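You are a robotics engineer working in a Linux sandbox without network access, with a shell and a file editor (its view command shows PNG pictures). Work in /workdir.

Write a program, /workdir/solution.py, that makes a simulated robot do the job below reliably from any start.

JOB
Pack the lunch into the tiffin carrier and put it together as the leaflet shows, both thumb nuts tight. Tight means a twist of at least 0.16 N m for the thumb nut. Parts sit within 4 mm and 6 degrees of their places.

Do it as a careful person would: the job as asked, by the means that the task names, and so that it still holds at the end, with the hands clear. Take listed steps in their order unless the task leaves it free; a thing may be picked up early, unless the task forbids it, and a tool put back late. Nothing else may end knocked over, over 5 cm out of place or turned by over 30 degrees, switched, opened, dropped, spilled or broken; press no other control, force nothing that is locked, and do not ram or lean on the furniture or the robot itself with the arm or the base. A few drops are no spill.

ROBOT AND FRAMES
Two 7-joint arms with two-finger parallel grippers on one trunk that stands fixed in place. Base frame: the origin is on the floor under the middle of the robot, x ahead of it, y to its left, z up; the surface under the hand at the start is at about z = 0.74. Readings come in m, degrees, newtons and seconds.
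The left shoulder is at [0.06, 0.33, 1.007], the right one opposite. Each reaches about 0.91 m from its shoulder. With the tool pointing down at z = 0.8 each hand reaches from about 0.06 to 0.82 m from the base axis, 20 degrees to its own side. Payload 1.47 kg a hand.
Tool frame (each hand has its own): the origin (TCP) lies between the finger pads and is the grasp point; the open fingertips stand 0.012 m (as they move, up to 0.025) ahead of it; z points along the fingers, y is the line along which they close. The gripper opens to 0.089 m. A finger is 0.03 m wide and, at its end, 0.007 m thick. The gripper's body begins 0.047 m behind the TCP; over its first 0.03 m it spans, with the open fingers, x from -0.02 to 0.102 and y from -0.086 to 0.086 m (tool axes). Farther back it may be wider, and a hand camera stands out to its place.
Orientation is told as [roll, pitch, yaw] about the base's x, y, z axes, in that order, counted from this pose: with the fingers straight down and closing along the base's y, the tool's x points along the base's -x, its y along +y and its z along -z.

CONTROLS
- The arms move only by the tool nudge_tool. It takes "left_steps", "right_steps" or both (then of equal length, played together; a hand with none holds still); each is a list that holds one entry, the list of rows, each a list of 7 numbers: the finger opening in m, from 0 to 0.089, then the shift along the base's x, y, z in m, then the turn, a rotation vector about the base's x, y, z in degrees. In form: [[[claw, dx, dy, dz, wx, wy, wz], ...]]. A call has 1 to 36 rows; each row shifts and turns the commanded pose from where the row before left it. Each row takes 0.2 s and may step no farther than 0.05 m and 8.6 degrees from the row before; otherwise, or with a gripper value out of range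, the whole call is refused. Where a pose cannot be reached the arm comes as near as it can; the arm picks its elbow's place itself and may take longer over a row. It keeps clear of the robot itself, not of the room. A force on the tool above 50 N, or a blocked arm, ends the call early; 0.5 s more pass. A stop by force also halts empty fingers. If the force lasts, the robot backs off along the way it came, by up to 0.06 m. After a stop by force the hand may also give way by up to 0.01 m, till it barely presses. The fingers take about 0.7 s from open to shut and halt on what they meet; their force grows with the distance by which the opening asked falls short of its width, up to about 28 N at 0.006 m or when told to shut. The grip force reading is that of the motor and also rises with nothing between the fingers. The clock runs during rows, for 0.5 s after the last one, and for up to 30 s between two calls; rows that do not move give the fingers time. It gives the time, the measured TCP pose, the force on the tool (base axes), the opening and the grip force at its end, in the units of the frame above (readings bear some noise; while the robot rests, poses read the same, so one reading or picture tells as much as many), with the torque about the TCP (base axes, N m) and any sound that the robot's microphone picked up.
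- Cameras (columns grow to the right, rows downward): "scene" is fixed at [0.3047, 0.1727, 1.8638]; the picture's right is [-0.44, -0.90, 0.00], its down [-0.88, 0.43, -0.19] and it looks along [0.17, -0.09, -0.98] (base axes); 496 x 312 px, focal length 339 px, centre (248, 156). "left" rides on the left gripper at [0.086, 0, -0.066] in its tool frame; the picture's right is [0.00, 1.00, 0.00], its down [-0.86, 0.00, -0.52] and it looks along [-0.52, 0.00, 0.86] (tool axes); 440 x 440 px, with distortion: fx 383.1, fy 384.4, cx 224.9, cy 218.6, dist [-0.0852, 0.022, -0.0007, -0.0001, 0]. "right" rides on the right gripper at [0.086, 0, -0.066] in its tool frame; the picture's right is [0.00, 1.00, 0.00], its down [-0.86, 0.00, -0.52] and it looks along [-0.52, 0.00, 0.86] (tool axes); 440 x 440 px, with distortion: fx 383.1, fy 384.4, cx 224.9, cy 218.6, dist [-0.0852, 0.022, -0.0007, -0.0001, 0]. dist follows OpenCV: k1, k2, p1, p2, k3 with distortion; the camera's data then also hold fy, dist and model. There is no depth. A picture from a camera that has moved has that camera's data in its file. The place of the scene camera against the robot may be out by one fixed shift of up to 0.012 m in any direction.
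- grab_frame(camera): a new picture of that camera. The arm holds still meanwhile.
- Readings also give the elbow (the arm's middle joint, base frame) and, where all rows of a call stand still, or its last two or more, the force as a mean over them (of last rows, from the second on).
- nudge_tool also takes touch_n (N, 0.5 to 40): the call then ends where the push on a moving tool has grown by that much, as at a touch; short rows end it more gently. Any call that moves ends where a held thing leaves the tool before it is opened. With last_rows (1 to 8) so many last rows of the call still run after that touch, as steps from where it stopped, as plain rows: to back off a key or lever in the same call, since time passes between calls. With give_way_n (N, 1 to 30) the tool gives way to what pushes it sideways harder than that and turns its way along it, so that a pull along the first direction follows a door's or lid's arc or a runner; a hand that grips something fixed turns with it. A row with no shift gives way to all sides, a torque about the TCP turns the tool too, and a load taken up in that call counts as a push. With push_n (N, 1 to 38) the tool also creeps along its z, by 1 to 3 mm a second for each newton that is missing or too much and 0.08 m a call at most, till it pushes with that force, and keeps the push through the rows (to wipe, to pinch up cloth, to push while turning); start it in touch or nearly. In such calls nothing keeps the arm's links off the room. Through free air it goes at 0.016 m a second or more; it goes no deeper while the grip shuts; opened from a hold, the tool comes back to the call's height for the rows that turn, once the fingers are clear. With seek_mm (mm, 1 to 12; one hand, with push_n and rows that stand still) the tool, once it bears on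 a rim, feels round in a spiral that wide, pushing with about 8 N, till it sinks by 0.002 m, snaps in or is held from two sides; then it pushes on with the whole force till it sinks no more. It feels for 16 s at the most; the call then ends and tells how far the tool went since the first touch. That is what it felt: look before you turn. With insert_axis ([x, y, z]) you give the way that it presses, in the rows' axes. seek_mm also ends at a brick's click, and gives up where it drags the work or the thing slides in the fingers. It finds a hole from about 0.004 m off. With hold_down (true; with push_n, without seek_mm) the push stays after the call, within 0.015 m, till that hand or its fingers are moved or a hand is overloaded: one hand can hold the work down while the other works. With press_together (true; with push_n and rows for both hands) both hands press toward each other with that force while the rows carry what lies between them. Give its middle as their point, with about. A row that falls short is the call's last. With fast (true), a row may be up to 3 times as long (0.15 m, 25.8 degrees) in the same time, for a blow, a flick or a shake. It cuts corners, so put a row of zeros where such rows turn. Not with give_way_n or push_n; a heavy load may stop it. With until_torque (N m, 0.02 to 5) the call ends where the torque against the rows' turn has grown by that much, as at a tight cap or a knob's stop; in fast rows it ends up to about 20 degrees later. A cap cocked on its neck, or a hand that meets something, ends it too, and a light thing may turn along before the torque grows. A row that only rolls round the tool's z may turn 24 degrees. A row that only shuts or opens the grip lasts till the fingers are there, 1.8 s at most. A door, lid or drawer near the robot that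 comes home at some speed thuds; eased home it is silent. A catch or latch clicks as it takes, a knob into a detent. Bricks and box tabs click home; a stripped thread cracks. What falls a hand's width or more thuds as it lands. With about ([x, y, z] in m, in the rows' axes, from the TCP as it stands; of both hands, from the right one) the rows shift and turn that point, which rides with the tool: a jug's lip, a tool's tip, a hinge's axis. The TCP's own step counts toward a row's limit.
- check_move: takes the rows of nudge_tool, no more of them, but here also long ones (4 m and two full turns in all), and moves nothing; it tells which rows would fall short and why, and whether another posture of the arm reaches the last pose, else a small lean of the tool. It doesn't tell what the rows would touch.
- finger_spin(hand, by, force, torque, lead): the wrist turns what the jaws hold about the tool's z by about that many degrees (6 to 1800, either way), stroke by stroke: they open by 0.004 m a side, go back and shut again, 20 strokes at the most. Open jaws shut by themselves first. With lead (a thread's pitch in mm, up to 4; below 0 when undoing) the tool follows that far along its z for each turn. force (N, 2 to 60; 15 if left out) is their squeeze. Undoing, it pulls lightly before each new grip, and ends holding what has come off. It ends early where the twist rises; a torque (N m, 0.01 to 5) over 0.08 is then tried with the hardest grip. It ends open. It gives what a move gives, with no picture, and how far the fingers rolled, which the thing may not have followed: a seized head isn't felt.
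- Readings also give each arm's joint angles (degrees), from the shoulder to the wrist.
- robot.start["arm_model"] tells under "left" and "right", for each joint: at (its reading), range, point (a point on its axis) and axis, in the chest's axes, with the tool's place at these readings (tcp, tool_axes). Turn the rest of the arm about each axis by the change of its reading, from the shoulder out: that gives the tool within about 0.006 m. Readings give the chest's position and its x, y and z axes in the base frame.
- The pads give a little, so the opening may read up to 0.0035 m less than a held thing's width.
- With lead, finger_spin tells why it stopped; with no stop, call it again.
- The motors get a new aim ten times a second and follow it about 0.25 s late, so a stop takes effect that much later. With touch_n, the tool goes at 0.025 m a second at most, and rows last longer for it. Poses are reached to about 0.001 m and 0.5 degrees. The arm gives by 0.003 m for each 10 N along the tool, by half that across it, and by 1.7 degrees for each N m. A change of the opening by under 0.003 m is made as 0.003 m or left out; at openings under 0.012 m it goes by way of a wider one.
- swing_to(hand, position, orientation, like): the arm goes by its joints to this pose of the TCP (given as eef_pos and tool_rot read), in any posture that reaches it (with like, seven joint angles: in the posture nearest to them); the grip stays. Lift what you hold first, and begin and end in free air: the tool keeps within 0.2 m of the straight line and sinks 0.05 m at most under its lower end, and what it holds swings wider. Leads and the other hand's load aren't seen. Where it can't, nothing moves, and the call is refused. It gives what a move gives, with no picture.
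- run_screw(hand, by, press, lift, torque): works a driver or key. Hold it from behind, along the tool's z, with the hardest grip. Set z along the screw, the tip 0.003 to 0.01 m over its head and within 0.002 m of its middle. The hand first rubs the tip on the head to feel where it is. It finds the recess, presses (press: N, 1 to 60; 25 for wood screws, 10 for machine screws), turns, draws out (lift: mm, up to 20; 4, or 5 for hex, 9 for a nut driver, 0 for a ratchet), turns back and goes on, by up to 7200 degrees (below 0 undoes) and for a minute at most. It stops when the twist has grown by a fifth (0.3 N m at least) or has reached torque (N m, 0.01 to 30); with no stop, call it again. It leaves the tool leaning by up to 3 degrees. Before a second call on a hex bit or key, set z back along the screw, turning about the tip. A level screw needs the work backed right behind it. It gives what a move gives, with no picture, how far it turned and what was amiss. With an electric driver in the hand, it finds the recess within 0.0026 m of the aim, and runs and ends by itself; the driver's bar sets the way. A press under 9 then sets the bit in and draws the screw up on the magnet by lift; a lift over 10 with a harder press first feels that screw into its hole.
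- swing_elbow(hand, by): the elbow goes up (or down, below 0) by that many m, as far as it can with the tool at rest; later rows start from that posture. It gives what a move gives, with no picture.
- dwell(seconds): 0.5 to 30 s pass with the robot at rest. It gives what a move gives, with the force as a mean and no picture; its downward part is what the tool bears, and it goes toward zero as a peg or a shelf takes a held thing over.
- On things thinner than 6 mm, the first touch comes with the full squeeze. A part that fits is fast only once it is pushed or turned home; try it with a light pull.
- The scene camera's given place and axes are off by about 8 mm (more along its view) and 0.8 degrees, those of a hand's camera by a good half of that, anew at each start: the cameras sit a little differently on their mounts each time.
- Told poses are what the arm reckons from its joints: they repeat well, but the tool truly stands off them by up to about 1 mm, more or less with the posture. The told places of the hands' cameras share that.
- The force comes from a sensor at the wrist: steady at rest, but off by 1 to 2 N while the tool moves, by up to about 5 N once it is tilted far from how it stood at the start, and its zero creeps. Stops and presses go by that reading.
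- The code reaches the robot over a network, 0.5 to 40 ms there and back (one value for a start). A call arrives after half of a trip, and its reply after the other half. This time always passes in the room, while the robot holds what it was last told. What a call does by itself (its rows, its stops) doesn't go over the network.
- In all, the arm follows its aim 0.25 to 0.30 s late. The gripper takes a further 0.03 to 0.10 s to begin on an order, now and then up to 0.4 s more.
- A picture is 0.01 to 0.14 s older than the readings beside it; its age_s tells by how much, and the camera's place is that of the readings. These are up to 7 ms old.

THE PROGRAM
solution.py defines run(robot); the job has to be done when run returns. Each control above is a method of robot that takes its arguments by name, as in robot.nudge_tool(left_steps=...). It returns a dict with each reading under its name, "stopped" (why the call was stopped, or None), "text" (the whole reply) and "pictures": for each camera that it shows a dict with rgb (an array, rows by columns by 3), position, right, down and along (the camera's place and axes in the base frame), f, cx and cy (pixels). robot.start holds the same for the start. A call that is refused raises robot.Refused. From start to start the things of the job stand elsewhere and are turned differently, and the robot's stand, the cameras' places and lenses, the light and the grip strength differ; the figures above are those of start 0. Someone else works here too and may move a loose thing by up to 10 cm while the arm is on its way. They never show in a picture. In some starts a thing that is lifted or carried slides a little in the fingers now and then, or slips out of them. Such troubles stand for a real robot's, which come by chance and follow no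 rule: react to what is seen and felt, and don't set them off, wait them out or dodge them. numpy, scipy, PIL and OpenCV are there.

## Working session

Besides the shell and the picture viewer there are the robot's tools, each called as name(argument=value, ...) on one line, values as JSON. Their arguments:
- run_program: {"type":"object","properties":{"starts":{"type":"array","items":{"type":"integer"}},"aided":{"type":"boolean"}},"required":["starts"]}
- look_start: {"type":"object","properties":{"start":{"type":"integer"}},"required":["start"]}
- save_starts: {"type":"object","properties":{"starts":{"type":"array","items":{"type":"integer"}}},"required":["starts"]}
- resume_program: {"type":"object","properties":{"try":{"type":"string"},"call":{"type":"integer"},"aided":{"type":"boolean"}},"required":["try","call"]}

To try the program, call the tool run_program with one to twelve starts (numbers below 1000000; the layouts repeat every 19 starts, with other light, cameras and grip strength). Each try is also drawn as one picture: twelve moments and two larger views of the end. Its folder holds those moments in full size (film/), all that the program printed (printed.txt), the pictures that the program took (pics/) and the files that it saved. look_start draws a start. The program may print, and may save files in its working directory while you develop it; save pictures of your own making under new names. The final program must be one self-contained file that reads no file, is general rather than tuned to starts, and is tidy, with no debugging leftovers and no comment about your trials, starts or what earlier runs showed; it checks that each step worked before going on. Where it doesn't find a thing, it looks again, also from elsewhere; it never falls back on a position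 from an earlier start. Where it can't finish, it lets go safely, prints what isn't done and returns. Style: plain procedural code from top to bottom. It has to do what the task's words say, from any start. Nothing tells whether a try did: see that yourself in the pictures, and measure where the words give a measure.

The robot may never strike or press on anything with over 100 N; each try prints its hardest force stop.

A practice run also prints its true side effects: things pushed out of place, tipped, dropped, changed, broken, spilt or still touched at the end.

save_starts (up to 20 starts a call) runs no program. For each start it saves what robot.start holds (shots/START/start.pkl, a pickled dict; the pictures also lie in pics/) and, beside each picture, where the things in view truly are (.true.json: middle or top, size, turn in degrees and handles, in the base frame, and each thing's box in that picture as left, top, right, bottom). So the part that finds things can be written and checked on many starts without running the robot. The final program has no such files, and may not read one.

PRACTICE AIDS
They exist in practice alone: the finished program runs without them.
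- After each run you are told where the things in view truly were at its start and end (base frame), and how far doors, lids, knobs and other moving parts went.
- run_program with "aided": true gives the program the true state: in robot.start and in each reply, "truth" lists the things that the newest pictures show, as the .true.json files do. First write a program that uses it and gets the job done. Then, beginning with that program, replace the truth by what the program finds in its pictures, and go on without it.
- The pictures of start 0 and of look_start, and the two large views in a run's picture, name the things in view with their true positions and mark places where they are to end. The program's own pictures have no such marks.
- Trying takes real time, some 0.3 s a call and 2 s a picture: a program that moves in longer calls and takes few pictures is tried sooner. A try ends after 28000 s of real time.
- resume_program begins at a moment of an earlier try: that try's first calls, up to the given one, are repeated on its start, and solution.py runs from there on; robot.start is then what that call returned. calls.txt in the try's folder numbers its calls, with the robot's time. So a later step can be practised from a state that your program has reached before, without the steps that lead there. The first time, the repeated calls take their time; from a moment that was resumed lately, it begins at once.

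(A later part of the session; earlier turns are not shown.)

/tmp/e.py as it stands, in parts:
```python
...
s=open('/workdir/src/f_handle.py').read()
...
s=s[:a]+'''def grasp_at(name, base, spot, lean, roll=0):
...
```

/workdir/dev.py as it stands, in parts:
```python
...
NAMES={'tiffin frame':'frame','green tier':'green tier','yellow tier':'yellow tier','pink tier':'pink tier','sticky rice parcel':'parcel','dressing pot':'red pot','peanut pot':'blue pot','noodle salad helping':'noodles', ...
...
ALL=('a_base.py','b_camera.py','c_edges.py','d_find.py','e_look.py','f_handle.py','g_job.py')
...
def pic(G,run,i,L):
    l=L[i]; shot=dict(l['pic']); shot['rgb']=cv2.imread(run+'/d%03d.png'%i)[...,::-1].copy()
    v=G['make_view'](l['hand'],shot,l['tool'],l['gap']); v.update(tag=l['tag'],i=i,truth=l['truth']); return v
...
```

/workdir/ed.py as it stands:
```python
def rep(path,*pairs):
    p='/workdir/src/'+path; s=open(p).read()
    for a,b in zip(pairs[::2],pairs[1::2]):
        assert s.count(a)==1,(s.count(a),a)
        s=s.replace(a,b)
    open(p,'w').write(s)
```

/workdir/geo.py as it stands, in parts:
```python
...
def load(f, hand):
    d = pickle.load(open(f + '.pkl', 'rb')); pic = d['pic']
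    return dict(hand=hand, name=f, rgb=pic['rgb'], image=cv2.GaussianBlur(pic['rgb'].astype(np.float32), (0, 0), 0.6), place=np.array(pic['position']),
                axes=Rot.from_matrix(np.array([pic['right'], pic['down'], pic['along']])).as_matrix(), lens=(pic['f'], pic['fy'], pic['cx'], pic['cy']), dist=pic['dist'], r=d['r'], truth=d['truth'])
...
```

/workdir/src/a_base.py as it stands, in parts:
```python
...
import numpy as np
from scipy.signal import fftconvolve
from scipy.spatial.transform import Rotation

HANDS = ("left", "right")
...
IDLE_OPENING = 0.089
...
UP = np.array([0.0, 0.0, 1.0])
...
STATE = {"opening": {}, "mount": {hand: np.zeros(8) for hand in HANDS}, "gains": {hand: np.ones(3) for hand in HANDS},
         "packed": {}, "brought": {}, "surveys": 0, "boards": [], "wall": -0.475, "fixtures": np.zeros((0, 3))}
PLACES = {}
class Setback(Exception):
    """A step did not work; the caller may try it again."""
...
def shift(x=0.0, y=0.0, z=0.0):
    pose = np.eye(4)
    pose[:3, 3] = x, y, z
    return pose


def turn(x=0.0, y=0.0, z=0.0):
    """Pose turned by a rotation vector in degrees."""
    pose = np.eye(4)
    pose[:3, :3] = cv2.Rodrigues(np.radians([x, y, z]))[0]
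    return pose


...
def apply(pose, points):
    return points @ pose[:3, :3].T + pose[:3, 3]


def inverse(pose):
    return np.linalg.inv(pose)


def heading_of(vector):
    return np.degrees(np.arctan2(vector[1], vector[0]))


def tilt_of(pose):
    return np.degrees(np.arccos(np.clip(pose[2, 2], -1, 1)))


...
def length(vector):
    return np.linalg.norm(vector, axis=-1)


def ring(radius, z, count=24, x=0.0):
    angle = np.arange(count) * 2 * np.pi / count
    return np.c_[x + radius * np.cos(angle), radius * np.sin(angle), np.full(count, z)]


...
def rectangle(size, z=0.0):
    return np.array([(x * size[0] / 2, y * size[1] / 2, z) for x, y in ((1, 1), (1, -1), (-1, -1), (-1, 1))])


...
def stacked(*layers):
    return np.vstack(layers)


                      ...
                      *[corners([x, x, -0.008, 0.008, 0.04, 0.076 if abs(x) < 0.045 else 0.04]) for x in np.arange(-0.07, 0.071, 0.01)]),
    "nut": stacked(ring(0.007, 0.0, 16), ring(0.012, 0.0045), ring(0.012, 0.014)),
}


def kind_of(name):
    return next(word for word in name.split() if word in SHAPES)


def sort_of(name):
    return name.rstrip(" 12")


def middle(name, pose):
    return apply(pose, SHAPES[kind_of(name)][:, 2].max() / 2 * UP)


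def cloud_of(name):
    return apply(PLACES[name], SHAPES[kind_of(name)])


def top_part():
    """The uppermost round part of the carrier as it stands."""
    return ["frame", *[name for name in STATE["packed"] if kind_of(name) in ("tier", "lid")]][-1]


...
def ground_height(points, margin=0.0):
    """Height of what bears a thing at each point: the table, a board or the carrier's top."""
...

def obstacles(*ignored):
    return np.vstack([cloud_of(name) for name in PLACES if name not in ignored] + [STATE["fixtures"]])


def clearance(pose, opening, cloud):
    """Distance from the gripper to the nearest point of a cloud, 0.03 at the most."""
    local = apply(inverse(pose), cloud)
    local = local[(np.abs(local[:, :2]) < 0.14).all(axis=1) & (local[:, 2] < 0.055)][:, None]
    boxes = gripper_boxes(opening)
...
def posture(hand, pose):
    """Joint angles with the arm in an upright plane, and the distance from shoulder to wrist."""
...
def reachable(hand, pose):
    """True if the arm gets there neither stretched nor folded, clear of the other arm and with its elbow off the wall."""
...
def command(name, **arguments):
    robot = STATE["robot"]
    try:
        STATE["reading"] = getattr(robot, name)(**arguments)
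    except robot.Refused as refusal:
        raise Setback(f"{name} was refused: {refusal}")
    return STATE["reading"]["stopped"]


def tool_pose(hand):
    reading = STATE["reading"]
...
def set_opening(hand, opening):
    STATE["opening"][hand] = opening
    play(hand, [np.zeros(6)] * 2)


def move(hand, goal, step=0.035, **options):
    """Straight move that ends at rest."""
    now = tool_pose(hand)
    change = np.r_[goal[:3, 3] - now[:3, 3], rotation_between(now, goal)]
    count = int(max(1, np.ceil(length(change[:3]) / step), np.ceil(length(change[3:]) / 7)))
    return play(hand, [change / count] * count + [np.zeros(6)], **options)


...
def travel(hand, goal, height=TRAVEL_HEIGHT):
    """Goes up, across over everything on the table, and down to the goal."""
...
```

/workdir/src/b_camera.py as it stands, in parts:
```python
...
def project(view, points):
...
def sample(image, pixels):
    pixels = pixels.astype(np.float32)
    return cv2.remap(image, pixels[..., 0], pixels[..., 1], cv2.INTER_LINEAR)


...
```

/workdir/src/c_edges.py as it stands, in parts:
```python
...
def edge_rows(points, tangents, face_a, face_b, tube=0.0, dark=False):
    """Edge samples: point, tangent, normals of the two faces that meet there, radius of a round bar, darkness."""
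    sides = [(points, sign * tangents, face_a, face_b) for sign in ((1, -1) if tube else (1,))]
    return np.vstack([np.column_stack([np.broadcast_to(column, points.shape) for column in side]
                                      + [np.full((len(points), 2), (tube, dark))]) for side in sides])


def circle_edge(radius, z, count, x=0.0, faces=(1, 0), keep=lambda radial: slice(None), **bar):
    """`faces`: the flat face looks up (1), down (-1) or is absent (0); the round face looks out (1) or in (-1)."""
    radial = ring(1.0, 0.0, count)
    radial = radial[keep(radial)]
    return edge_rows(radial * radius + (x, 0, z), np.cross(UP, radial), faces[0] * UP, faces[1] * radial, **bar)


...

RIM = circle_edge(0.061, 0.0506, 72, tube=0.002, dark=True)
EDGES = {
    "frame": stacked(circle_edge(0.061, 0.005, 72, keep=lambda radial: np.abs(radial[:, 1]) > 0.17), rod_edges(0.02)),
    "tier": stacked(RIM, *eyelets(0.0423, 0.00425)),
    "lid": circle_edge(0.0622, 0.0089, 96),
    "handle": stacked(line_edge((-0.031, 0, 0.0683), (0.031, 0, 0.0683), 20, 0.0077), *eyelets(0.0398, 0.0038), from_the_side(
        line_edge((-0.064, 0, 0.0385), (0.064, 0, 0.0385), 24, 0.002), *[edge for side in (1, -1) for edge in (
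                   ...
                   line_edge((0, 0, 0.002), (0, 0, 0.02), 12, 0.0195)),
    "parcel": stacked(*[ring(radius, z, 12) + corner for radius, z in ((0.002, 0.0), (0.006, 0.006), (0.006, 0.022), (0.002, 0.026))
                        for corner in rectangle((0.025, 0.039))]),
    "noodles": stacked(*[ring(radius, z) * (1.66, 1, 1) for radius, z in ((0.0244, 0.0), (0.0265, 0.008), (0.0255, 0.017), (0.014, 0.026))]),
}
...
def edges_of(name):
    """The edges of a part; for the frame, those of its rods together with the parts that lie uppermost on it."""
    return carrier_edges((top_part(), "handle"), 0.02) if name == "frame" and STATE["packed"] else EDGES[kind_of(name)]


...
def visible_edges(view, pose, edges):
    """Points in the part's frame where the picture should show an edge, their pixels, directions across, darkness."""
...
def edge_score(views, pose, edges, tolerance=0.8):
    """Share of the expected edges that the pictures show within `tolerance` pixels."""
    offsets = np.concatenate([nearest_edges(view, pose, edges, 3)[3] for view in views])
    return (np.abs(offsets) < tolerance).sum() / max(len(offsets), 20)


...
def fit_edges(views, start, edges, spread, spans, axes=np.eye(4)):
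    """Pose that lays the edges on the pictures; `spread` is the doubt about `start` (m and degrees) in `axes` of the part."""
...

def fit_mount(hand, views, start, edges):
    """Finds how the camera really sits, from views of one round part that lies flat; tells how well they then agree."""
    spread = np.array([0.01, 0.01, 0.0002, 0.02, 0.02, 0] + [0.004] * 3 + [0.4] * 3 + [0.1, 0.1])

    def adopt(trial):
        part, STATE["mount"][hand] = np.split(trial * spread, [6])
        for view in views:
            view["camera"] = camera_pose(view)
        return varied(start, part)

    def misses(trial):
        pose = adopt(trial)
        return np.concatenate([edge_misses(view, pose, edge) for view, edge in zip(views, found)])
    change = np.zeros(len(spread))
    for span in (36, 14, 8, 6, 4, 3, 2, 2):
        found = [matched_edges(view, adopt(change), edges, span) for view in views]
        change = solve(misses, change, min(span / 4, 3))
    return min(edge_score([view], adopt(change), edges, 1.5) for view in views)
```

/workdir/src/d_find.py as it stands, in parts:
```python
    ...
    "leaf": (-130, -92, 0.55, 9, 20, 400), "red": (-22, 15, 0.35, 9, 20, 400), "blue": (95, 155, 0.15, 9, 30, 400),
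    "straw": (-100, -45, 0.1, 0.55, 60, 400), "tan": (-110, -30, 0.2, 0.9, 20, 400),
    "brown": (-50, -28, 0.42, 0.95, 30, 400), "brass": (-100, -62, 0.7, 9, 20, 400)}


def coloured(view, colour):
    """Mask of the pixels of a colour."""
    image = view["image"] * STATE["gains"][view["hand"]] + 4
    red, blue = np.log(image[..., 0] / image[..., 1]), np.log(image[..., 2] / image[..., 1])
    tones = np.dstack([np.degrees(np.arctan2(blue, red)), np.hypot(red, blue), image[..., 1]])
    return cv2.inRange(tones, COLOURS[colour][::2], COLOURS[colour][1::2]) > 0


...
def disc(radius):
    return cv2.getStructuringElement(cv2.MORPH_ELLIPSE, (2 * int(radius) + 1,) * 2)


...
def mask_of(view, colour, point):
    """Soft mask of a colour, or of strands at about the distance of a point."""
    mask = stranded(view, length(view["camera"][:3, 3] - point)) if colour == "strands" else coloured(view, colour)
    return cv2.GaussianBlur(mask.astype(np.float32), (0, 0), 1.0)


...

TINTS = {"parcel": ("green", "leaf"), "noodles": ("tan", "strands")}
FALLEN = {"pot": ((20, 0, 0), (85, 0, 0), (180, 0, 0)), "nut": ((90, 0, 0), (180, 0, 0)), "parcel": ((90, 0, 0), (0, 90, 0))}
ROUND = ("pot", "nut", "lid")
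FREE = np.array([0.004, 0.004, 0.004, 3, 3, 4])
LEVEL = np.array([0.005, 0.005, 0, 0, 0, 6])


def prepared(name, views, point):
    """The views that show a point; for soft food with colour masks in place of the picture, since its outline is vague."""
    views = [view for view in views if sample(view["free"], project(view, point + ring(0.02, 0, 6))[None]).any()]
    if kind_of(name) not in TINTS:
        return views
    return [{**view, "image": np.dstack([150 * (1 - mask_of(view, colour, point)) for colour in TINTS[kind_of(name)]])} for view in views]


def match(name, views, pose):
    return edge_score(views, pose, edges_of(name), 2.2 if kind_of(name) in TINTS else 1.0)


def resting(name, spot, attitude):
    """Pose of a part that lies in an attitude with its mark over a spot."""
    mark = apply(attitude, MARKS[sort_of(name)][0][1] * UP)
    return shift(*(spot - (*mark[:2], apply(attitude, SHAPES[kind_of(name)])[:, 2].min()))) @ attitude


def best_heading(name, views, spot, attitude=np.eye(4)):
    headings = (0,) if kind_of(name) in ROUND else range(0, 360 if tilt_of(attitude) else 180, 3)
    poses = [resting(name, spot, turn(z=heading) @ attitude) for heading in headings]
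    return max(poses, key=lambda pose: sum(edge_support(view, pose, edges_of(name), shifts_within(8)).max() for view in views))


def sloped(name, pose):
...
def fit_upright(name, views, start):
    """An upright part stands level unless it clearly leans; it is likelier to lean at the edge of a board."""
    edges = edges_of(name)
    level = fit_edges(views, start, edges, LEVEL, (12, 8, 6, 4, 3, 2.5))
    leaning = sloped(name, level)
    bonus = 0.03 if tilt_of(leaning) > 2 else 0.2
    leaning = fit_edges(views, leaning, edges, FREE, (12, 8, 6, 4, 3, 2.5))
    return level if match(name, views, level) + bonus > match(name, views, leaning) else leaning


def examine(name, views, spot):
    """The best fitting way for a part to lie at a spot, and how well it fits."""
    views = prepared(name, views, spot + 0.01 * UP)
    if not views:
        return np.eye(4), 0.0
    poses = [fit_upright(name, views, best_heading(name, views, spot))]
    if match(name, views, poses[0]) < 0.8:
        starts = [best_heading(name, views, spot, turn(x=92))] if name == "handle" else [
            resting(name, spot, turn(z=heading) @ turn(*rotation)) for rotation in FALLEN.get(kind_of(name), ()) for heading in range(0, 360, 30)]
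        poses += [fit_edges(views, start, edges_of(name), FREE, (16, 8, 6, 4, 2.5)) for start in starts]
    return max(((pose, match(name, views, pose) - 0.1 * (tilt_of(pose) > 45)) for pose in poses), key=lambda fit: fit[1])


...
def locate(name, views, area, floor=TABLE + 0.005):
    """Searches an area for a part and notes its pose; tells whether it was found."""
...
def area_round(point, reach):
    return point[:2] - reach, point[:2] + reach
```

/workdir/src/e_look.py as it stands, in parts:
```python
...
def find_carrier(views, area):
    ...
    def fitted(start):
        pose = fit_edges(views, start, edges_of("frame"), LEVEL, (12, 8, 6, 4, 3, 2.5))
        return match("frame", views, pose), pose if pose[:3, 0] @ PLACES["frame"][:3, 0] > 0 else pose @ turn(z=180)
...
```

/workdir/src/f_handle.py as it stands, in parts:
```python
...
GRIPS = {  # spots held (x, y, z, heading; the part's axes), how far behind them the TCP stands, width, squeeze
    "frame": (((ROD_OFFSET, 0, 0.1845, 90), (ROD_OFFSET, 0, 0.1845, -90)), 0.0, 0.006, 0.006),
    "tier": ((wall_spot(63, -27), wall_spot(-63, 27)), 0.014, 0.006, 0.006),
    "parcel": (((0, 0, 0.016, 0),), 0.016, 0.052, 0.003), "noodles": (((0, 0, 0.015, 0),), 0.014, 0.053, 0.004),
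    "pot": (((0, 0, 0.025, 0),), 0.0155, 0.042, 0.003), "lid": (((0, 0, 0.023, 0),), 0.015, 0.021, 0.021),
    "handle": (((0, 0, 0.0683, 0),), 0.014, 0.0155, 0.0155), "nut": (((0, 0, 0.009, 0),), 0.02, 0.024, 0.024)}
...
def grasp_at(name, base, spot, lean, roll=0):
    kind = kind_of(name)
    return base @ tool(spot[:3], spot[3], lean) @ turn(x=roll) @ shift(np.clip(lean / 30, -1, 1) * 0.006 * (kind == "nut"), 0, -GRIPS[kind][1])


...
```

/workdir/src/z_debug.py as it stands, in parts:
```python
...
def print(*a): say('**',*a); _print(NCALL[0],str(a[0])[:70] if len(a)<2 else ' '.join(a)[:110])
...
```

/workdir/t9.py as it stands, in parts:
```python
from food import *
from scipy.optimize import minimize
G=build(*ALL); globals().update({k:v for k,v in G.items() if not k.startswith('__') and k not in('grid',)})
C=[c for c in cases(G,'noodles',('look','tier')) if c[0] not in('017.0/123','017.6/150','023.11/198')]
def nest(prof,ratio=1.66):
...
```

```bash
cd /workdir && grep -H "Setback\| False " runs/01[5-7]_*/dbg.txt runs/023*/dbg.txt | sed -E 's#runs/##; s#/dbg.txt: *([0-9]+) +[0-9]+s# \1#; s/ +/ /g; s/\*\* Setback: //' | grep -v "not held as\|no way to\|023_start12.*noodles\|nut did not" | cut -c1-130; for s in 6 ; do for r in 016 017 023; do echo $r; grep "take\|look" runs/${r}_start$s/dbg.txt | head -4 | cut -c1-130; done; done; head -22 runs/024_start6/calls.txt | awk '{printf "%s:%s:%s ",$1,$2,substr($4,1,5)}'
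```

```text
016_start0 298 the parcel 1 does not sit at its place.
016_start12 779 the noodles does not sit at its place.
016_start14 859 the handle does not go down onto its seat.
016_start14 934 the handle is not where it was.
016_start14 1000 the handle is not where it was.
016_start14 1066 the handle is not where it was.
016_start14 1132 the handle is not where it was.
016_start3 820 the carrier is not where it was.
016_start3 881 the handle is not where it was.
016_start3 956 the handle is not where it was.
016_start3 1015 the handle is not where it was.
016_start3 1076 the handle is not where it was.
016_start4 264 the carrier is not where it was.
016_start4 338 the carrier is not where it was.
016_start4 392 the carrier is not where it was.
016_start4 446 the carrier is not where it was.
016_start4 500 the carrier is not where it was.
016_start6 153 the right camera could not be measured.
016_start6 340 the carrier is not where it was.
016_start6 394 the carrier is not where it was.
016_start6 466 the carrier is not where it was.
016_start6 538 the carrier is not where it was.
016_start6 592 the carrier is not where it was.
017_start3 1017 the carrier is not where it was.
017_start3 1071 the carrier is not where it was.
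017_start3 1116 the right camera cannot be brought to see [0.79 0.3 0.89].
017_start3 1161 the right camera cannot be brought to see [0.79 0.3 0.89].
017_start4 1267 the carrier is not where it was.
017_start4 1321 the carrier is not where it was.
017_start4 1375 the carrier is not where it was.
017_start4 1429 the carrier is not where it was.
017_start6 1256 the carrier is not where it was.
017_start6 1436 the right camera cannot be brought to see [0.64 0.16 0.89].
017_start7 306 take left parcel 1 tip False c0.17 at [0.545 0.126 0.763] err [-0.8 -3.3 8.6] y-2.4 t96/0 gap 0.0888 0.0
017_start7 906 the fingers met something at the nut 1.
023_start12 1673 swing_to was refused: it found no way there; nothing moved.
023_start15 786 the blue pot is not where it was.
023_start15 846 the blue pot is not where it was.
023_start15 906 the blue pot is not where it was.
023_start15 966 the blue pot is not where it was.
023_start4 268 the nut 2 is still in the way.
023_start4 899 the right hand met something on its way down.
023_start4 983 the right arm did not arrive: stopped (right hand): the held thing left the tool; the commanded pose is now the mea
023_start4 1128 the fingers met something at the red pot.
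023_start6 316 the right arm did not arrive: stopped (right hand): the arm was blocked; the commanded pose is now the measured one
023_start6 402 take right parcel 1 turn False c1.02 at [ 0.561 -0.48 0.758] err [ 0.2 -1. 3.7] y65.6 t95/0 gap 0.0884 0.1
023_start6 664 take right parcel 1 turn False c1.02 at [ 0.561 -0.48 0.758] err [ 0.2 -1. 3.8] y66.3 t95/0 gap 0.0888 0.1
016
 249  299s look left parcel 2 at [0.465 0.094 0.754] err [-1.1  0.4  0. ] y-3.4 t0/0
 269  324s take left parcel 2 fit True c0.00 at [0.465 0.095 0.754] err [-1.5  0.6  0. ] y-2.1 t0/0 gap 0.0508 4.0
 297  358s look left frame at [0.672 0.101 0.838] err [-0.6  0.   0.2] y-0.2 t0/0
 315  383s take left frame fit True c0.03 at [0.672 0.101 0.838] err [-0.5 -0.1  0.2] y-0.2 t0/0 gap 0.006 23.4
017
 132  174s look left parcel 2 at [0.465 0.094 0.754] err [-0.9  0.5  0. ] y-2.8 t0/0
 152  200s take left parcel 2 fit True c0.00 at [0.465 0.095 0.754] err [-1.2  0.7  0. ] y-1.7 t0/0 gap 0.0508 3.2
 182  237s look left frame at [0.672 0.101 0.838] err [-0.8  0.1  0.2] y-0.0 t0/0
 200  259s take left frame fit True c0.03 at [0.672 0.101 0.838] err [-0.8  0.1  0.2] y-0.0 t0/0 gap 0.006 23.7
023
 132  181s look left parcel 2 at [0.465 0.095 0.754] err [-0.9  0.7  0. ] y-3.1 t0/0
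 148  203s take left parcel 2 fit True c0.00 at [0.465 0.095 0.754] err [-1.3  0.9  0. ] y-1.7 t0/0 gap 0.0508 3.5
 174  237s look left frame at [0.673 0.101 0.838] err [-0.3  0.4  0.2] y-0.0 t0/0
 192  259s take left frame fit True c0.03 at [0.673 0.101 0.838] err [-0.2  0.3  0.2] y-0.1 t0/0 gap 0.006 24.0
1:1.0:nudge 2:2.0:nudge 3:5.8:swing 4:7.8:swing 5:9.6:nudge 6:10.8:nudge 7:11.9:nudge 8:13.1:nudge 9:13.9:nudge 10:14.8:nudge 11:15.6:nudge 12:17.1:nudge 13:17.9:nudge 14:18.9:nudge 15:19.7:nudge 16:20.8:nudge 17:22.0:nudge 18:23.0:nudge 19:24.1:nudge 20:25.5:nudge 21:26.9:nudge 22:26.9:grab_ 
```

```bash
cd /workdir && cat > src/z_exp.py <<'EOF'

def run(robot):
    STATE.update(robot=robot, reading=robot.start, hold=None)
    for hand in HANDS: set_opening(hand, IDLE_OPENING)
    def truth(r): return next((t for t in r['truth'] if 'noodle' in t['name']),None)
    t=truth(robot.start)
    hand=HANDS[int(t['centre'][1]<0)]
    P=shift(*t['centre'][:2],t['centre'][2]-t['size'][2]/2)@turn(z=t['yaw'])
    g=min((grasp_at('noodles',P@turn(z=a),GRIPS['noodles'][0][0],8) for a in (0,180)),key=lambda g:abs(posture(hand,g)[0][6])+999*(not reachable(hand,g)))
    travel(hand,shift(z=.08)@g)
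    for z in (.08,.05,.03,.02,.01,0):
        set_opening(hand,.071); s=move(hand,shift(z=z)@g,step=.003,touch_n=4); u=truth(robot.grab_frame(camera=hand)); print(z,u and (u['centre'],u['size']),STATE['reading'][hand+'_ft_force'],s and s[:80])
        if s: break
EOF
cat src/a_base.py src/b_camera.py src/c_edges.py src/d_find.py src/e_look.py src/f_handle.py src/z_exp.py > solution.py
```

```text
(no output)
```

run_program(starts=[6], aided=true)

```text
start 6: the program ran to its end; ended at 26 s after 23 calls; force stops 0; side effects: none; picture: runs/025_start6/film.png
truly, at the start (base frame, m): tiffin frame middle [0.673, 0.101, 0.838], turned -78.0 degrees; green tier middle [0.558, 0.462, 0.776], turned 179.0 degrees; yellow tier middle [0.554, 0.308, 0.776], turned 179.0 degrees; pink tier middle [0.761, 0.47, 0.776], turned 154.0 degrees; sticky rice parcel middle [0.543, -0.412, 0.754], turned -5.0 degrees; dressing pot middle [0.694, -0.131, 0.765], turned 109.0 degrees; sticky rice parcel middle [0.466, 0.094, 0.754], turned 152.0 degrees; peanut pot middle [0.63, -0.385, 0.755], turned -99.0 degrees; noodle salad helping middle [0.62, -0.115, 0.765], turned 90.0 degrees; tiffin lid middle [0.66, -0.28, 0.764], turned 90.0 degrees; carrying handle middle [0.765, -0.18, 0.788], turned 90.0 degrees; thumb nut middle [0.458, -0.148, 0.747], turned -156.0 degrees; thumb nut middle [0.477, -0.349, 0.752], turned 88.0 degrees; lunch board middle [0.64, -0.21, 0.745], turned -90.0 degrees; tier board middle [0.636, 0.383, 0.745], turned -91.0 degrees
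truly, at the end (base frame, m): tiffin frame middle [0.673, 0.101, 0.838], turned -78.0 degrees; green tier middle [0.558, 0.462, 0.776], turned 179.0 degrees; yellow tier middle [0.554, 0.308, 0.776], turned 179.0 degrees; pink tier middle [0.761, 0.47, 0.776], turned 154.0 degrees; sticky rice parcel middle [0.543, -0.412, 0.754], turned -5.0 degrees; dressing pot middle [0.694, -0.131, 0.765], turned 109.0 degrees; sticky rice parcel middle [0.466, 0.094, 0.754], turned 152.0 degrees; peanut pot middle [0.63, -0.385, 0.755], turned -99.0 degrees; noodle salad helping middle [0.62, -0.115, 0.765], turned 90.0 degrees; tiffin lid middle [0.66, -0.28, 0.764], turned 90.0 degrees; carrying handle middle [0.765, -0.18, 0.788], turned 90.0 degrees; thumb nut middle [0.477, -0.349, 0.752], turned 88.0 degrees; lunch board middle [0.64, -0.21, 0.745], turned -90.0 degrees; tiffin leaflet middle [0.996, 0.023, 0.873], turned -83.0 degrees; tier board middle [0.636, 0.383, 0.745], turned -91.0 degrees
0.08 ([0.62, -0.115, 0.765], [0.088, 0.053, 0.03]) [0.3, -0.1, 0.2] None
0.05 ([0.62, -0.115, 0.765], [0.088, 0.053, 0.03]) [0.2, 0.1, 0.1] None
0.03 ([0.62, -0.115, 0.765], [0.088, 0.053, 0.03]) [0.1, 0.0, 0.1] None
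0.02 ([0.62, -0.115, 0.765], [0.088, 0.053, 0.03]) [0.2, 0.1, 0.2] None
0.01 ([0.62, -0.115, 0.765], [0.088, 0.053, 0.03]) [0.2, 0.0, -0.1] None
0 ([0.62, -0.115, 0.765], [0.088, 0.053, 0.03]) [0.0, 0.2, 0.1] None
```

```bash
cd /workdir && cat > solution.py <<'EOF'
def run(robot):
    r=robot.grab_frame(camera='right')
    print(robot.start['right_eef_pos'],[(t['centre'],t['size']) for t in r['truth'] if 'noodle' in t['name']])
EOF
```

```text
(no output)
```

resume_program(try="024_start6", call=6, aided=true)

```text
start 6: the program ran to its end; ended at 11 s after 1 calls; force stops 0; side effects: none; picture: runs/026_start6/film.png
truly, at the start (base frame, m): tiffin frame middle [0.673, 0.101, 0.838], turned -78.0 degrees; green tier middle [0.558, 0.462, 0.776], turned 179.0 degrees; yellow tier middle [0.554, 0.308, 0.776], turned 179.0 degrees; pink tier middle [0.761, 0.47, 0.776], turned 154.0 degrees; sticky rice parcel middle [0.543, -0.412, 0.754], turned -5.0 degrees; dressing pot middle [0.694, -0.131, 0.765], turned 109.0 degrees; sticky rice parcel middle [0.466, 0.094, 0.754], turned 152.0 degrees; peanut pot middle [0.63, -0.385, 0.755], turned -99.0 degrees; noodle salad helping middle [0.62, -0.115, 0.765], turned 90.0 degrees; tiffin lid middle [0.66, -0.28, 0.764], turned 90.0 degrees; carrying handle middle [0.765, -0.18, 0.788], turned 90.0 degrees; thumb nut middle [0.458, -0.148, 0.747], turned -156.0 degrees; thumb nut middle [0.477, -0.349, 0.752], turned 88.0 degrees; lunch board middle [0.64, -0.21, 0.745], turned -90.0 degrees; tier board middle [0.636, 0.383, 0.745], turned -91.0 degrees
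truly, at the end (base frame, m): tiffin frame middle [0.673, 0.101, 0.838], turned -78.0 degrees; green tier middle [0.558, 0.462, 0.776], turned 179.0 degrees; yellow tier middle [0.554, 0.308, 0.776], turned 179.0 degrees; pink tier middle [0.761, 0.47, 0.776], turned 154.0 degrees; sticky rice parcel middle [0.543, -0.412, 0.754], turned -5.0 degrees; dressing pot middle [0.694, -0.131, 0.765], turned 109.0 degrees; sticky rice parcel middle [0.466, 0.094, 0.754], turned 152.0 degrees; peanut pot middle [0.63, -0.385, 0.755], turned -99.0 degrees; noodle salad helping middle [0.62, -0.115, 0.765], turned 90.0 degrees; tiffin lid middle [0.66, -0.28, 0.764], turned 90.0 degrees; carrying handle middle [0.765, -0.18, 0.788], turned 90.0 degrees; thumb nut middle [0.458, -0.148, 0.747], turned -156.0 degrees; thumb nut middle [0.477, -0.349, 0.752], turned 88.0 degrees; lunch board middle [0.64, -0.21, 0.745], turned -90.0 degrees; tiffin leaflet middle [0.996, 0.023, 0.873], turned -83.0 degrees; tier board middle [0.636, 0.383, 0.745], turned -91.0 degrees
[0.6207, -0.1169, 0.8587] [([0.62, -0.115, 0.765], [0.088, 0.053, 0.03])]
```

resume_program(try="024_start6", call=7, aided=true)

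```text
start 6: the program ran to its end; ended at 12 s after 1 calls; force stops 0; side effects: none; picture: runs/027_start6/film.png
truly, at the start (base frame, m): tiffin frame middle [0.673, 0.101, 0.838], turned -78.0 degrees; green tier middle [0.558, 0.462, 0.776], turned 179.0 degrees; yellow tier middle [0.554, 0.308, 0.776], turned 179.0 degrees; pink tier middle [0.761, 0.47, 0.776], turned 154.0 degrees; sticky rice parcel middle [0.543, -0.412, 0.754], turned -5.0 degrees; dressing pot middle [0.694, -0.131, 0.765], turned 109.0 degrees; sticky rice parcel middle [0.466, 0.094, 0.754], turned 152.0 degrees; peanut pot middle [0.63, -0.385, 0.755], turned -99.0 degrees; noodle salad helping middle [0.62, -0.115, 0.765], turned 90.0 degrees; tiffin lid middle [0.66, -0.28, 0.764], turned 90.0 degrees; carrying handle middle [0.765, -0.18, 0.788], turned 90.0 degrees; thumb nut middle [0.458, -0.148, 0.747], turned -156.0 degrees; thumb nut middle [0.477, -0.349, 0.752], turned 88.0 degrees; lunch board middle [0.64, -0.21, 0.745], turned -90.0 degrees; tier board middle [0.636, 0.383, 0.745], turned -91.0 degrees
truly, at the end (base frame, m): tiffin frame middle [0.673, 0.101, 0.838], turned -78.0 degrees; green tier middle [0.558, 0.462, 0.776], turned 179.0 degrees; yellow tier middle [0.554, 0.308, 0.776], turned 179.0 degrees; pink tier middle [0.761, 0.47, 0.776], turned 154.0 degrees; sticky rice parcel middle [0.543, -0.412, 0.754], turned -5.0 degrees; dressing pot middle [0.694, -0.131, 0.765], turned 109.0 degrees; sticky rice parcel middle [0.466, 0.094, 0.754], turned 152.0 degrees; peanut pot middle [0.63, -0.385, 0.755], turned -99.0 degrees; noodle salad helping middle [0.554, -0.121, 0.765], turned 91.0 degrees; tiffin lid middle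 [0.66, -0.28, 0.764], turned 90.0 degrees; carrying handle middle [0.765, -0.18, 0.788], turned 90.0 degrees; thumb nut middle [0.477, -0.349, 0.752], turned 88.0 degrees; lunch board middle [0.64, -0.21, 0.745], turned -90.0 degrees; tiffin leaflet middle [0.996, 0.023, 0.873], turned -83.0 degrees; tier board middle [0.636, 0.383, 0.745], turned -91.0 degrees
[0.6196, -0.1165, 0.8091] [([0.554, -0.121, 0.765], [0.088, 0.053, 0.03])]
```

```bash
cd /workdir && cp -r src src_023
cat > e1.py <<'EOF'
from ed import rep
rep('a_base.py',
'from scipy.signal import fftconvolve\n','from scipy.optimize import minimize\nfrom scipy.signal import fftconvolve\n',
'''        raise Setback(f"{name} was refused: {refusal}")
    return STATE["reading"]["stopped"]''','''        raise Setback(f"{name} was refused: {refusal}")
    stopped = STATE["reading"]["stopped"]
    if STATE["hold"] and "left the tool" in str(stopped):
        raise Setback(f"the {STATE.pop('hold')['name']} slipped out of the fingers")
    return stopped'''.replace('if STATE["hold"] and','if STATE.get("hold") and'),
'''def obstacles(*ignored):
    return np.vstack([cloud_of(name) for name in PLACES if name not in ignored] + [STATE["fixtures"]])
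''','''def obstacles(*ignored):
    divider = [apply(PLACES[top_part()], DIVIDER)] if top_part() in ("green tier", "yellow tier") else []
    return np.vstack([cloud_of(name) for name in PLACES if name not in ignored] + divider + [STATE["fixtures"]])


def in_carrier(name):
    return bool(STATE["packed"]) and length((middle(name, PLACES[name]) - PLACES["frame"][:3, 3])[:2]) < 0.06
''',
'''    "nut": stacked(ring(0.007, 0.0, 16), ring(0.012, 0.0045), ring(0.012, 0.014)),
}
''','''    "nut": stacked(ring(0.007, 0.0, 16), ring(0.012, 0.0045), ring(0.012, 0.014)),
}
DIVIDER = np.linspace((0, -0.058, 0.025), (0, 0.058, 0.025), 30)
''')
rep('c_edges.py',
'''RIM = circle_edge(''','''def strand_edges(radius, z, slope):
    """One turn of the noodles' oval nest, where its surface slopes by some degrees."""
    radial = ring(1.0, 0.0, int(2400 * radius) + 8)
    tangents = np.cross(UP, radial) * (1.66, 1, 1)
    tangents /= length(tangents)[:, None]
    face = np.cos(np.radians(slope)) * UP + np.sin(np.radians(slope)) * np.cross(tangents, UP)
    return edge_rows(radial * (1.66 * radius, radius, 0) + z * UP, tangents, face, face)


RIM = circle_edge(''',
'((0.002, 0.0), (0.006, 0.006), (0.006, 0.022), (0.002, 0.026))','((0.0009, 0.0), (0.0055, 0.01), (0.0055, 0.0235), (0.0021, 0.0297))',
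'rectangle((0.025, 0.039))','rectangle((0.0248, 0.0384))',
'''stacked(*[ring(radius, z) * (1.66, 1, 1) for radius, z in ((0.0244, 0.0), (0.0265, 0.008), (0.0255, 0.017), (0.014, 0.026))]),''',
'''stacked(*[strand_edges(radius, 0.03, 0) for radius in np.linspace(0.004, 0.021, 9)], strand_edges(0.023, 0.027, 45),
                       strand_edges(0.0245, 0.023, 70), strand_edges(0.0255, 0.018, 85), strand_edges(0.026, 0.012, 90)),''',
'''def fit_mount(''','''def line_directions(view):
    """Per pixel a vector: its size tells how clear a fine line is there, its angle is twice that of the line's normal."""
    grey = np.log(view["rgb"].astype(np.float32).mean(axis=2) + 10)
    fine = cv2.GaussianBlur(grey, (0, 0), 0.6) - cv2.GaussianBlur(grey, (0, 0), 1.8)
    slope = cv2.Sobel(fine, -1, 1, 0) + 1j * cv2.Sobel(fine, -1, 0, 1)
    doubled = slope ** 2 / (np.abs(slope) ** 2 + 0.04)
    return cv2.GaussianBlur(np.dstack([doubled.real, doubled.imag]).astype(np.float32), (0, 0), 1.5)


def strand_score(views, pose):
    """How well the line directions in some views follow the strands of the noodles; about 1 at the best."""
    agreement = []
    for view in views:
        _, pixels, across, _ = visible_edges(view, pose, EDGES["noodles"])
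        if len(pixels):
            agreement += list((sample(view["image"], pixels[None])[0] @ (1, 1j) / (across @ (1, 1j)) ** 2).real)
    return 2.5 * sum(agreement) / max(len(agreement), 150)


def fit_strands(views, start):
    def posed(trial):
        return start @ shift(*0.004 * trial[:2]) @ turn(z=8 * trial[2])
    options = {"initial_simplex": np.eye(4, 3), "xatol": 0.04, "fatol": 0.002}
    return posed(minimize(lambda trial: -strand_score(views, posed(trial)), np.zeros(3), method="Nelder-Mead", options=options).x)


def fit_part(name, views, start, spread, spans=(12, 8, 6, 4, 3, 2.5)):
    """A part's pose near `start`; `spread` is the doubt about its middle, in the base's axes."""
    if name == "noodles":
        return fit_strands(views, start)
    return fit_edges(views, start, edges_of(name), spread, spans, inverse(start) @ shift(*middle(name, start)))


def fit_mount(''')
rep('d_find.py',
''', "tan": (-110, -30, 0.2, 0.9, 20, 400),
    "brown"''',''', "brown"''',
'''0.42, 0.95, 30, 400), "brass"''','''0.42, 0.95, 30, 400),
    "brass"''',
'''TINTS = {"parcel": ("green", "leaf"), "noodles": ("tan", "strands")}
''','''SOFT = ("parcel", "noodles")
''',
'''LEVEL = np.array([0.005, 0.005, 0, 0, 0, 6])


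def prepared(name, views, point):
    """The views that show a point; for soft food with colour masks in place of the picture, since its outline is vague."""
    views = [view for view in views if sample(view["free"], project(view, point + ring(0.02, 0, 6))[None]).any()]
    if kind_of(name) not in TINTS:
        return views
    return [{**view, "image": np.dstack([150 * (1 - mask_of(view, colour, point)) for colour in TINTS[kind_of(name)]])} for view in views]


def match(name, views, pose):
    return edge_score(views, pose, edges_of(name), 2.2 if kind_of(name) in TINTS else 1.0)
''','''LEVEL = np.array([0.005, 0.005, 0, 0, 0, 6])
LYING = np.array([0.005, 0.005, 0.0002, 2, 2, 8])


def leaf_image(view, point):
    """An image that is dark where the picture has the colour of a parcel's leaf."""
    leaf, closer = coloured(view, "leaf"), disc(0.005 * view["focal"][0] / length(view["camera"][:3, 3] - point))
    masks = np.dstack([leaf, leaf | coloured(view, "green")]).astype(np.float32)
    return 150 * (1 - cv2.GaussianBlur(cv2.morphologyEx(masks, cv2.MORPH_CLOSE, closer), (0, 0), 1.0))


def prepared(name, views, point):
    """The views that show a point; soft food has a vague outline, so for it they hold its colour or its strands."""
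    views = [view for view in views if sample(view["free"], project(view, point + ring(0.02, 0, 6))[None]).any()]
    if kind_of(name) not in SOFT:
        return views
    return [{**view, "image": line_directions(view) if name == "noodles" else leaf_image(view, point)} for view in views]


def match(name, views, pose):
    if name == "noodles":
        return strand_score(views, pose)
    return edge_score(views, pose, edges_of(name), 2.2 if kind_of(name) == "parcel" else 1.0)
''',
'''    poses = [resting(name, spot, turn(z=heading) @ attitude) for heading in headings]
''','''    poses = [resting(name, spot, turn(z=heading) @ attitude) for heading in headings]
    if name == "noodles":
        return max(poses, key=lambda pose: strand_score(views, pose))
''',
'''    edges = edges_of(name)
    level = fit_edges(views, start, edges, LEVEL, (12, 8, 6, 4, 3, 2.5))
''','''    level = fit_part(name, views, start, LEVEL)
''',
'leaning = fit_edges(views, leaning, edges, FREE, (12, 8, 6, 4, 3, 2.5))','leaning = fit_part(name, views, leaning, FREE)',
'fit_edges(views, start, edges_of(name), FREE, (16, 8, 6, 4, 2.5)) for start in starts]','fit_part(name, views, start, LYING if tilt_of(start) > 45 else FREE, (16, 8, 6, 4, 2.5)) for start in starts]')
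rep('e_look.py','fit_edges(views, start, edges_of("frame"), LEVEL, (12, 8, 6, 4, 3, 2.5))','fit_part("frame", views, start, LEVEL)')
EOF
python e1.py && cat > t_reg.py <<'EOF'
"""Regression of near looks against the truth: python t_reg.py [name filter] [srcdir]"""
from dev import *
import dev
flt=sys.argv[1] if len(sys.argv)>1 else ''
G={}; d=sys.argv[2] if len(sys.argv)>2 else 'src'; exec(''.join(open(d+'/'+p).read() for p in ALL[:5]),G); globals().update({k:v for k,v in G.items() if not k.startswith('__') and k not in('grid',)})
R={}
for run in sorted(glob.glob('runs/01[67]_*')+glob.glob('runs/02[3-9]_*')+glob.glob('runs/0[3-9]?_*')):
    if not os.path.exists(run+'/log.pkl'): continue
    L=pickle.load(open(run+'/log.pkl','rb')); seen=[]
    for i,l in enumerate(L):
        if not l['truth'] or not l['tag'].startswith('look '+flt) and not (l['tag'].startswith('look') and flt in l['tag']) or (i+1<len(L) and L[i+1]['tag']==l['tag']): continue
        n=l['tag'][5:]; idx=[j for j in (i-2,i-1,i) if L[j]['tag']==l['tag']][-3 if n=='frame' else -2:]
        s,p=pickle.loads(l['state']); STATE.update(s); PLACES.clear(); PLACES.update(p); c=middle(n,p[n])
        T=[t for j in idx for t in L[j]['truth'] if NAMES.get(t['name'])==sort_of(n)]
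        if not T: continue
        t=min(T,key=lambda t:length(c-t['centre'])); key=(n,tuple(t['centre']))
        if length(c-t['centre'])>.05 or seen.count(key)>=2: continue
        seen.append(key); V=[pic(G,run,j,L) for j in idx]
        ok=locate(n,V,area_round(c,.14),ground_height(c[None])[0]); P=PLACES[n]; e=(middle(n,P)-t['centre'])*1e3
        y=0 if kind_of(n) in ROUND or t['tilt']>45 else (heading_of(P[:3,0])-t['yaw']+90)%180-90
        m=match(n,prepared(n,V,c),P); dt=abs(tilt_of(P)-t['tilt'])
        if kind_of(n)=='parcel': dt=min(dt,abs(180-tilt_of(P)-t['tilt']))
        R.setdefault(kind_of(n),[]).append((length(e[:2]),abs(y),m))
        if not ok or length(e)>3 or abs(y)>4 or dt>8: print(run[5:],i,n,ok,e.round(1),'y%.0f t%.0f/%d m%.2f'%(y,tilt_of(P),t['tilt'],m),flush=True)
for k,r in R.items(): r=np.array(r); print(k,len(r),'xy',np.percentile(r[:,0],[50,95]).round(1),'yaw',np.percentile(r[:,1],[50,95]).round(1),'m',np.percentile(r[:,2],[0,5,50]).round(2))
EOF
time python t_reg.py
```

```text
016_start3 43 parcel 1 True [-1.1  0.  -5. ] y1 t0/11 m0.82
016_start3 154 handle False [42.6 -5.  -7. ] y-3 t88/0 m0.06
016_start3 195 handle False [ 8.9  5.9 17. ] y-1 t0/0 m0.10
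017_start3 43 parcel 1 True [-1.1  0.2 -5. ] y1 t0/11 m0.86
023_start12 471 nut 2 True [-3.7 -0.3 -0. ] y0 t89/90 m0.75
frame 15 xy [0.6 1.3] yaw [0.2 0.3] m [0.53 0.55 0.63]
tier 42 xy [0.4 0.9] yaw [0.3 0.5] m [0.76 0.81 0.91]
parcel 58 xy [0.7 1.2] yaw [0.4 1.8] m [0.79 0.82 0.92]
pot 36 xy [0.5 1. ] yaw [0. 0.] m [0.69 0.72 0.94]
noodles 24 xy [0.7 1.8] yaw [1.4 2.6] m [0.79 0.8  0.86]
lid 9 xy [0.4 0.9] yaw [0. 0.] m [1. 1. 1.]
handle 12 xy [ 0.7 25.2] yaw [0.1 1.8] m [0.06 0.08 0.95]
nut 26 xy [0.6 1.3] yaw [0. 0.] m [0.74 0.77 0.91]
real	0m47.075s
user	0m45.302s
sys	0m1.812s
```

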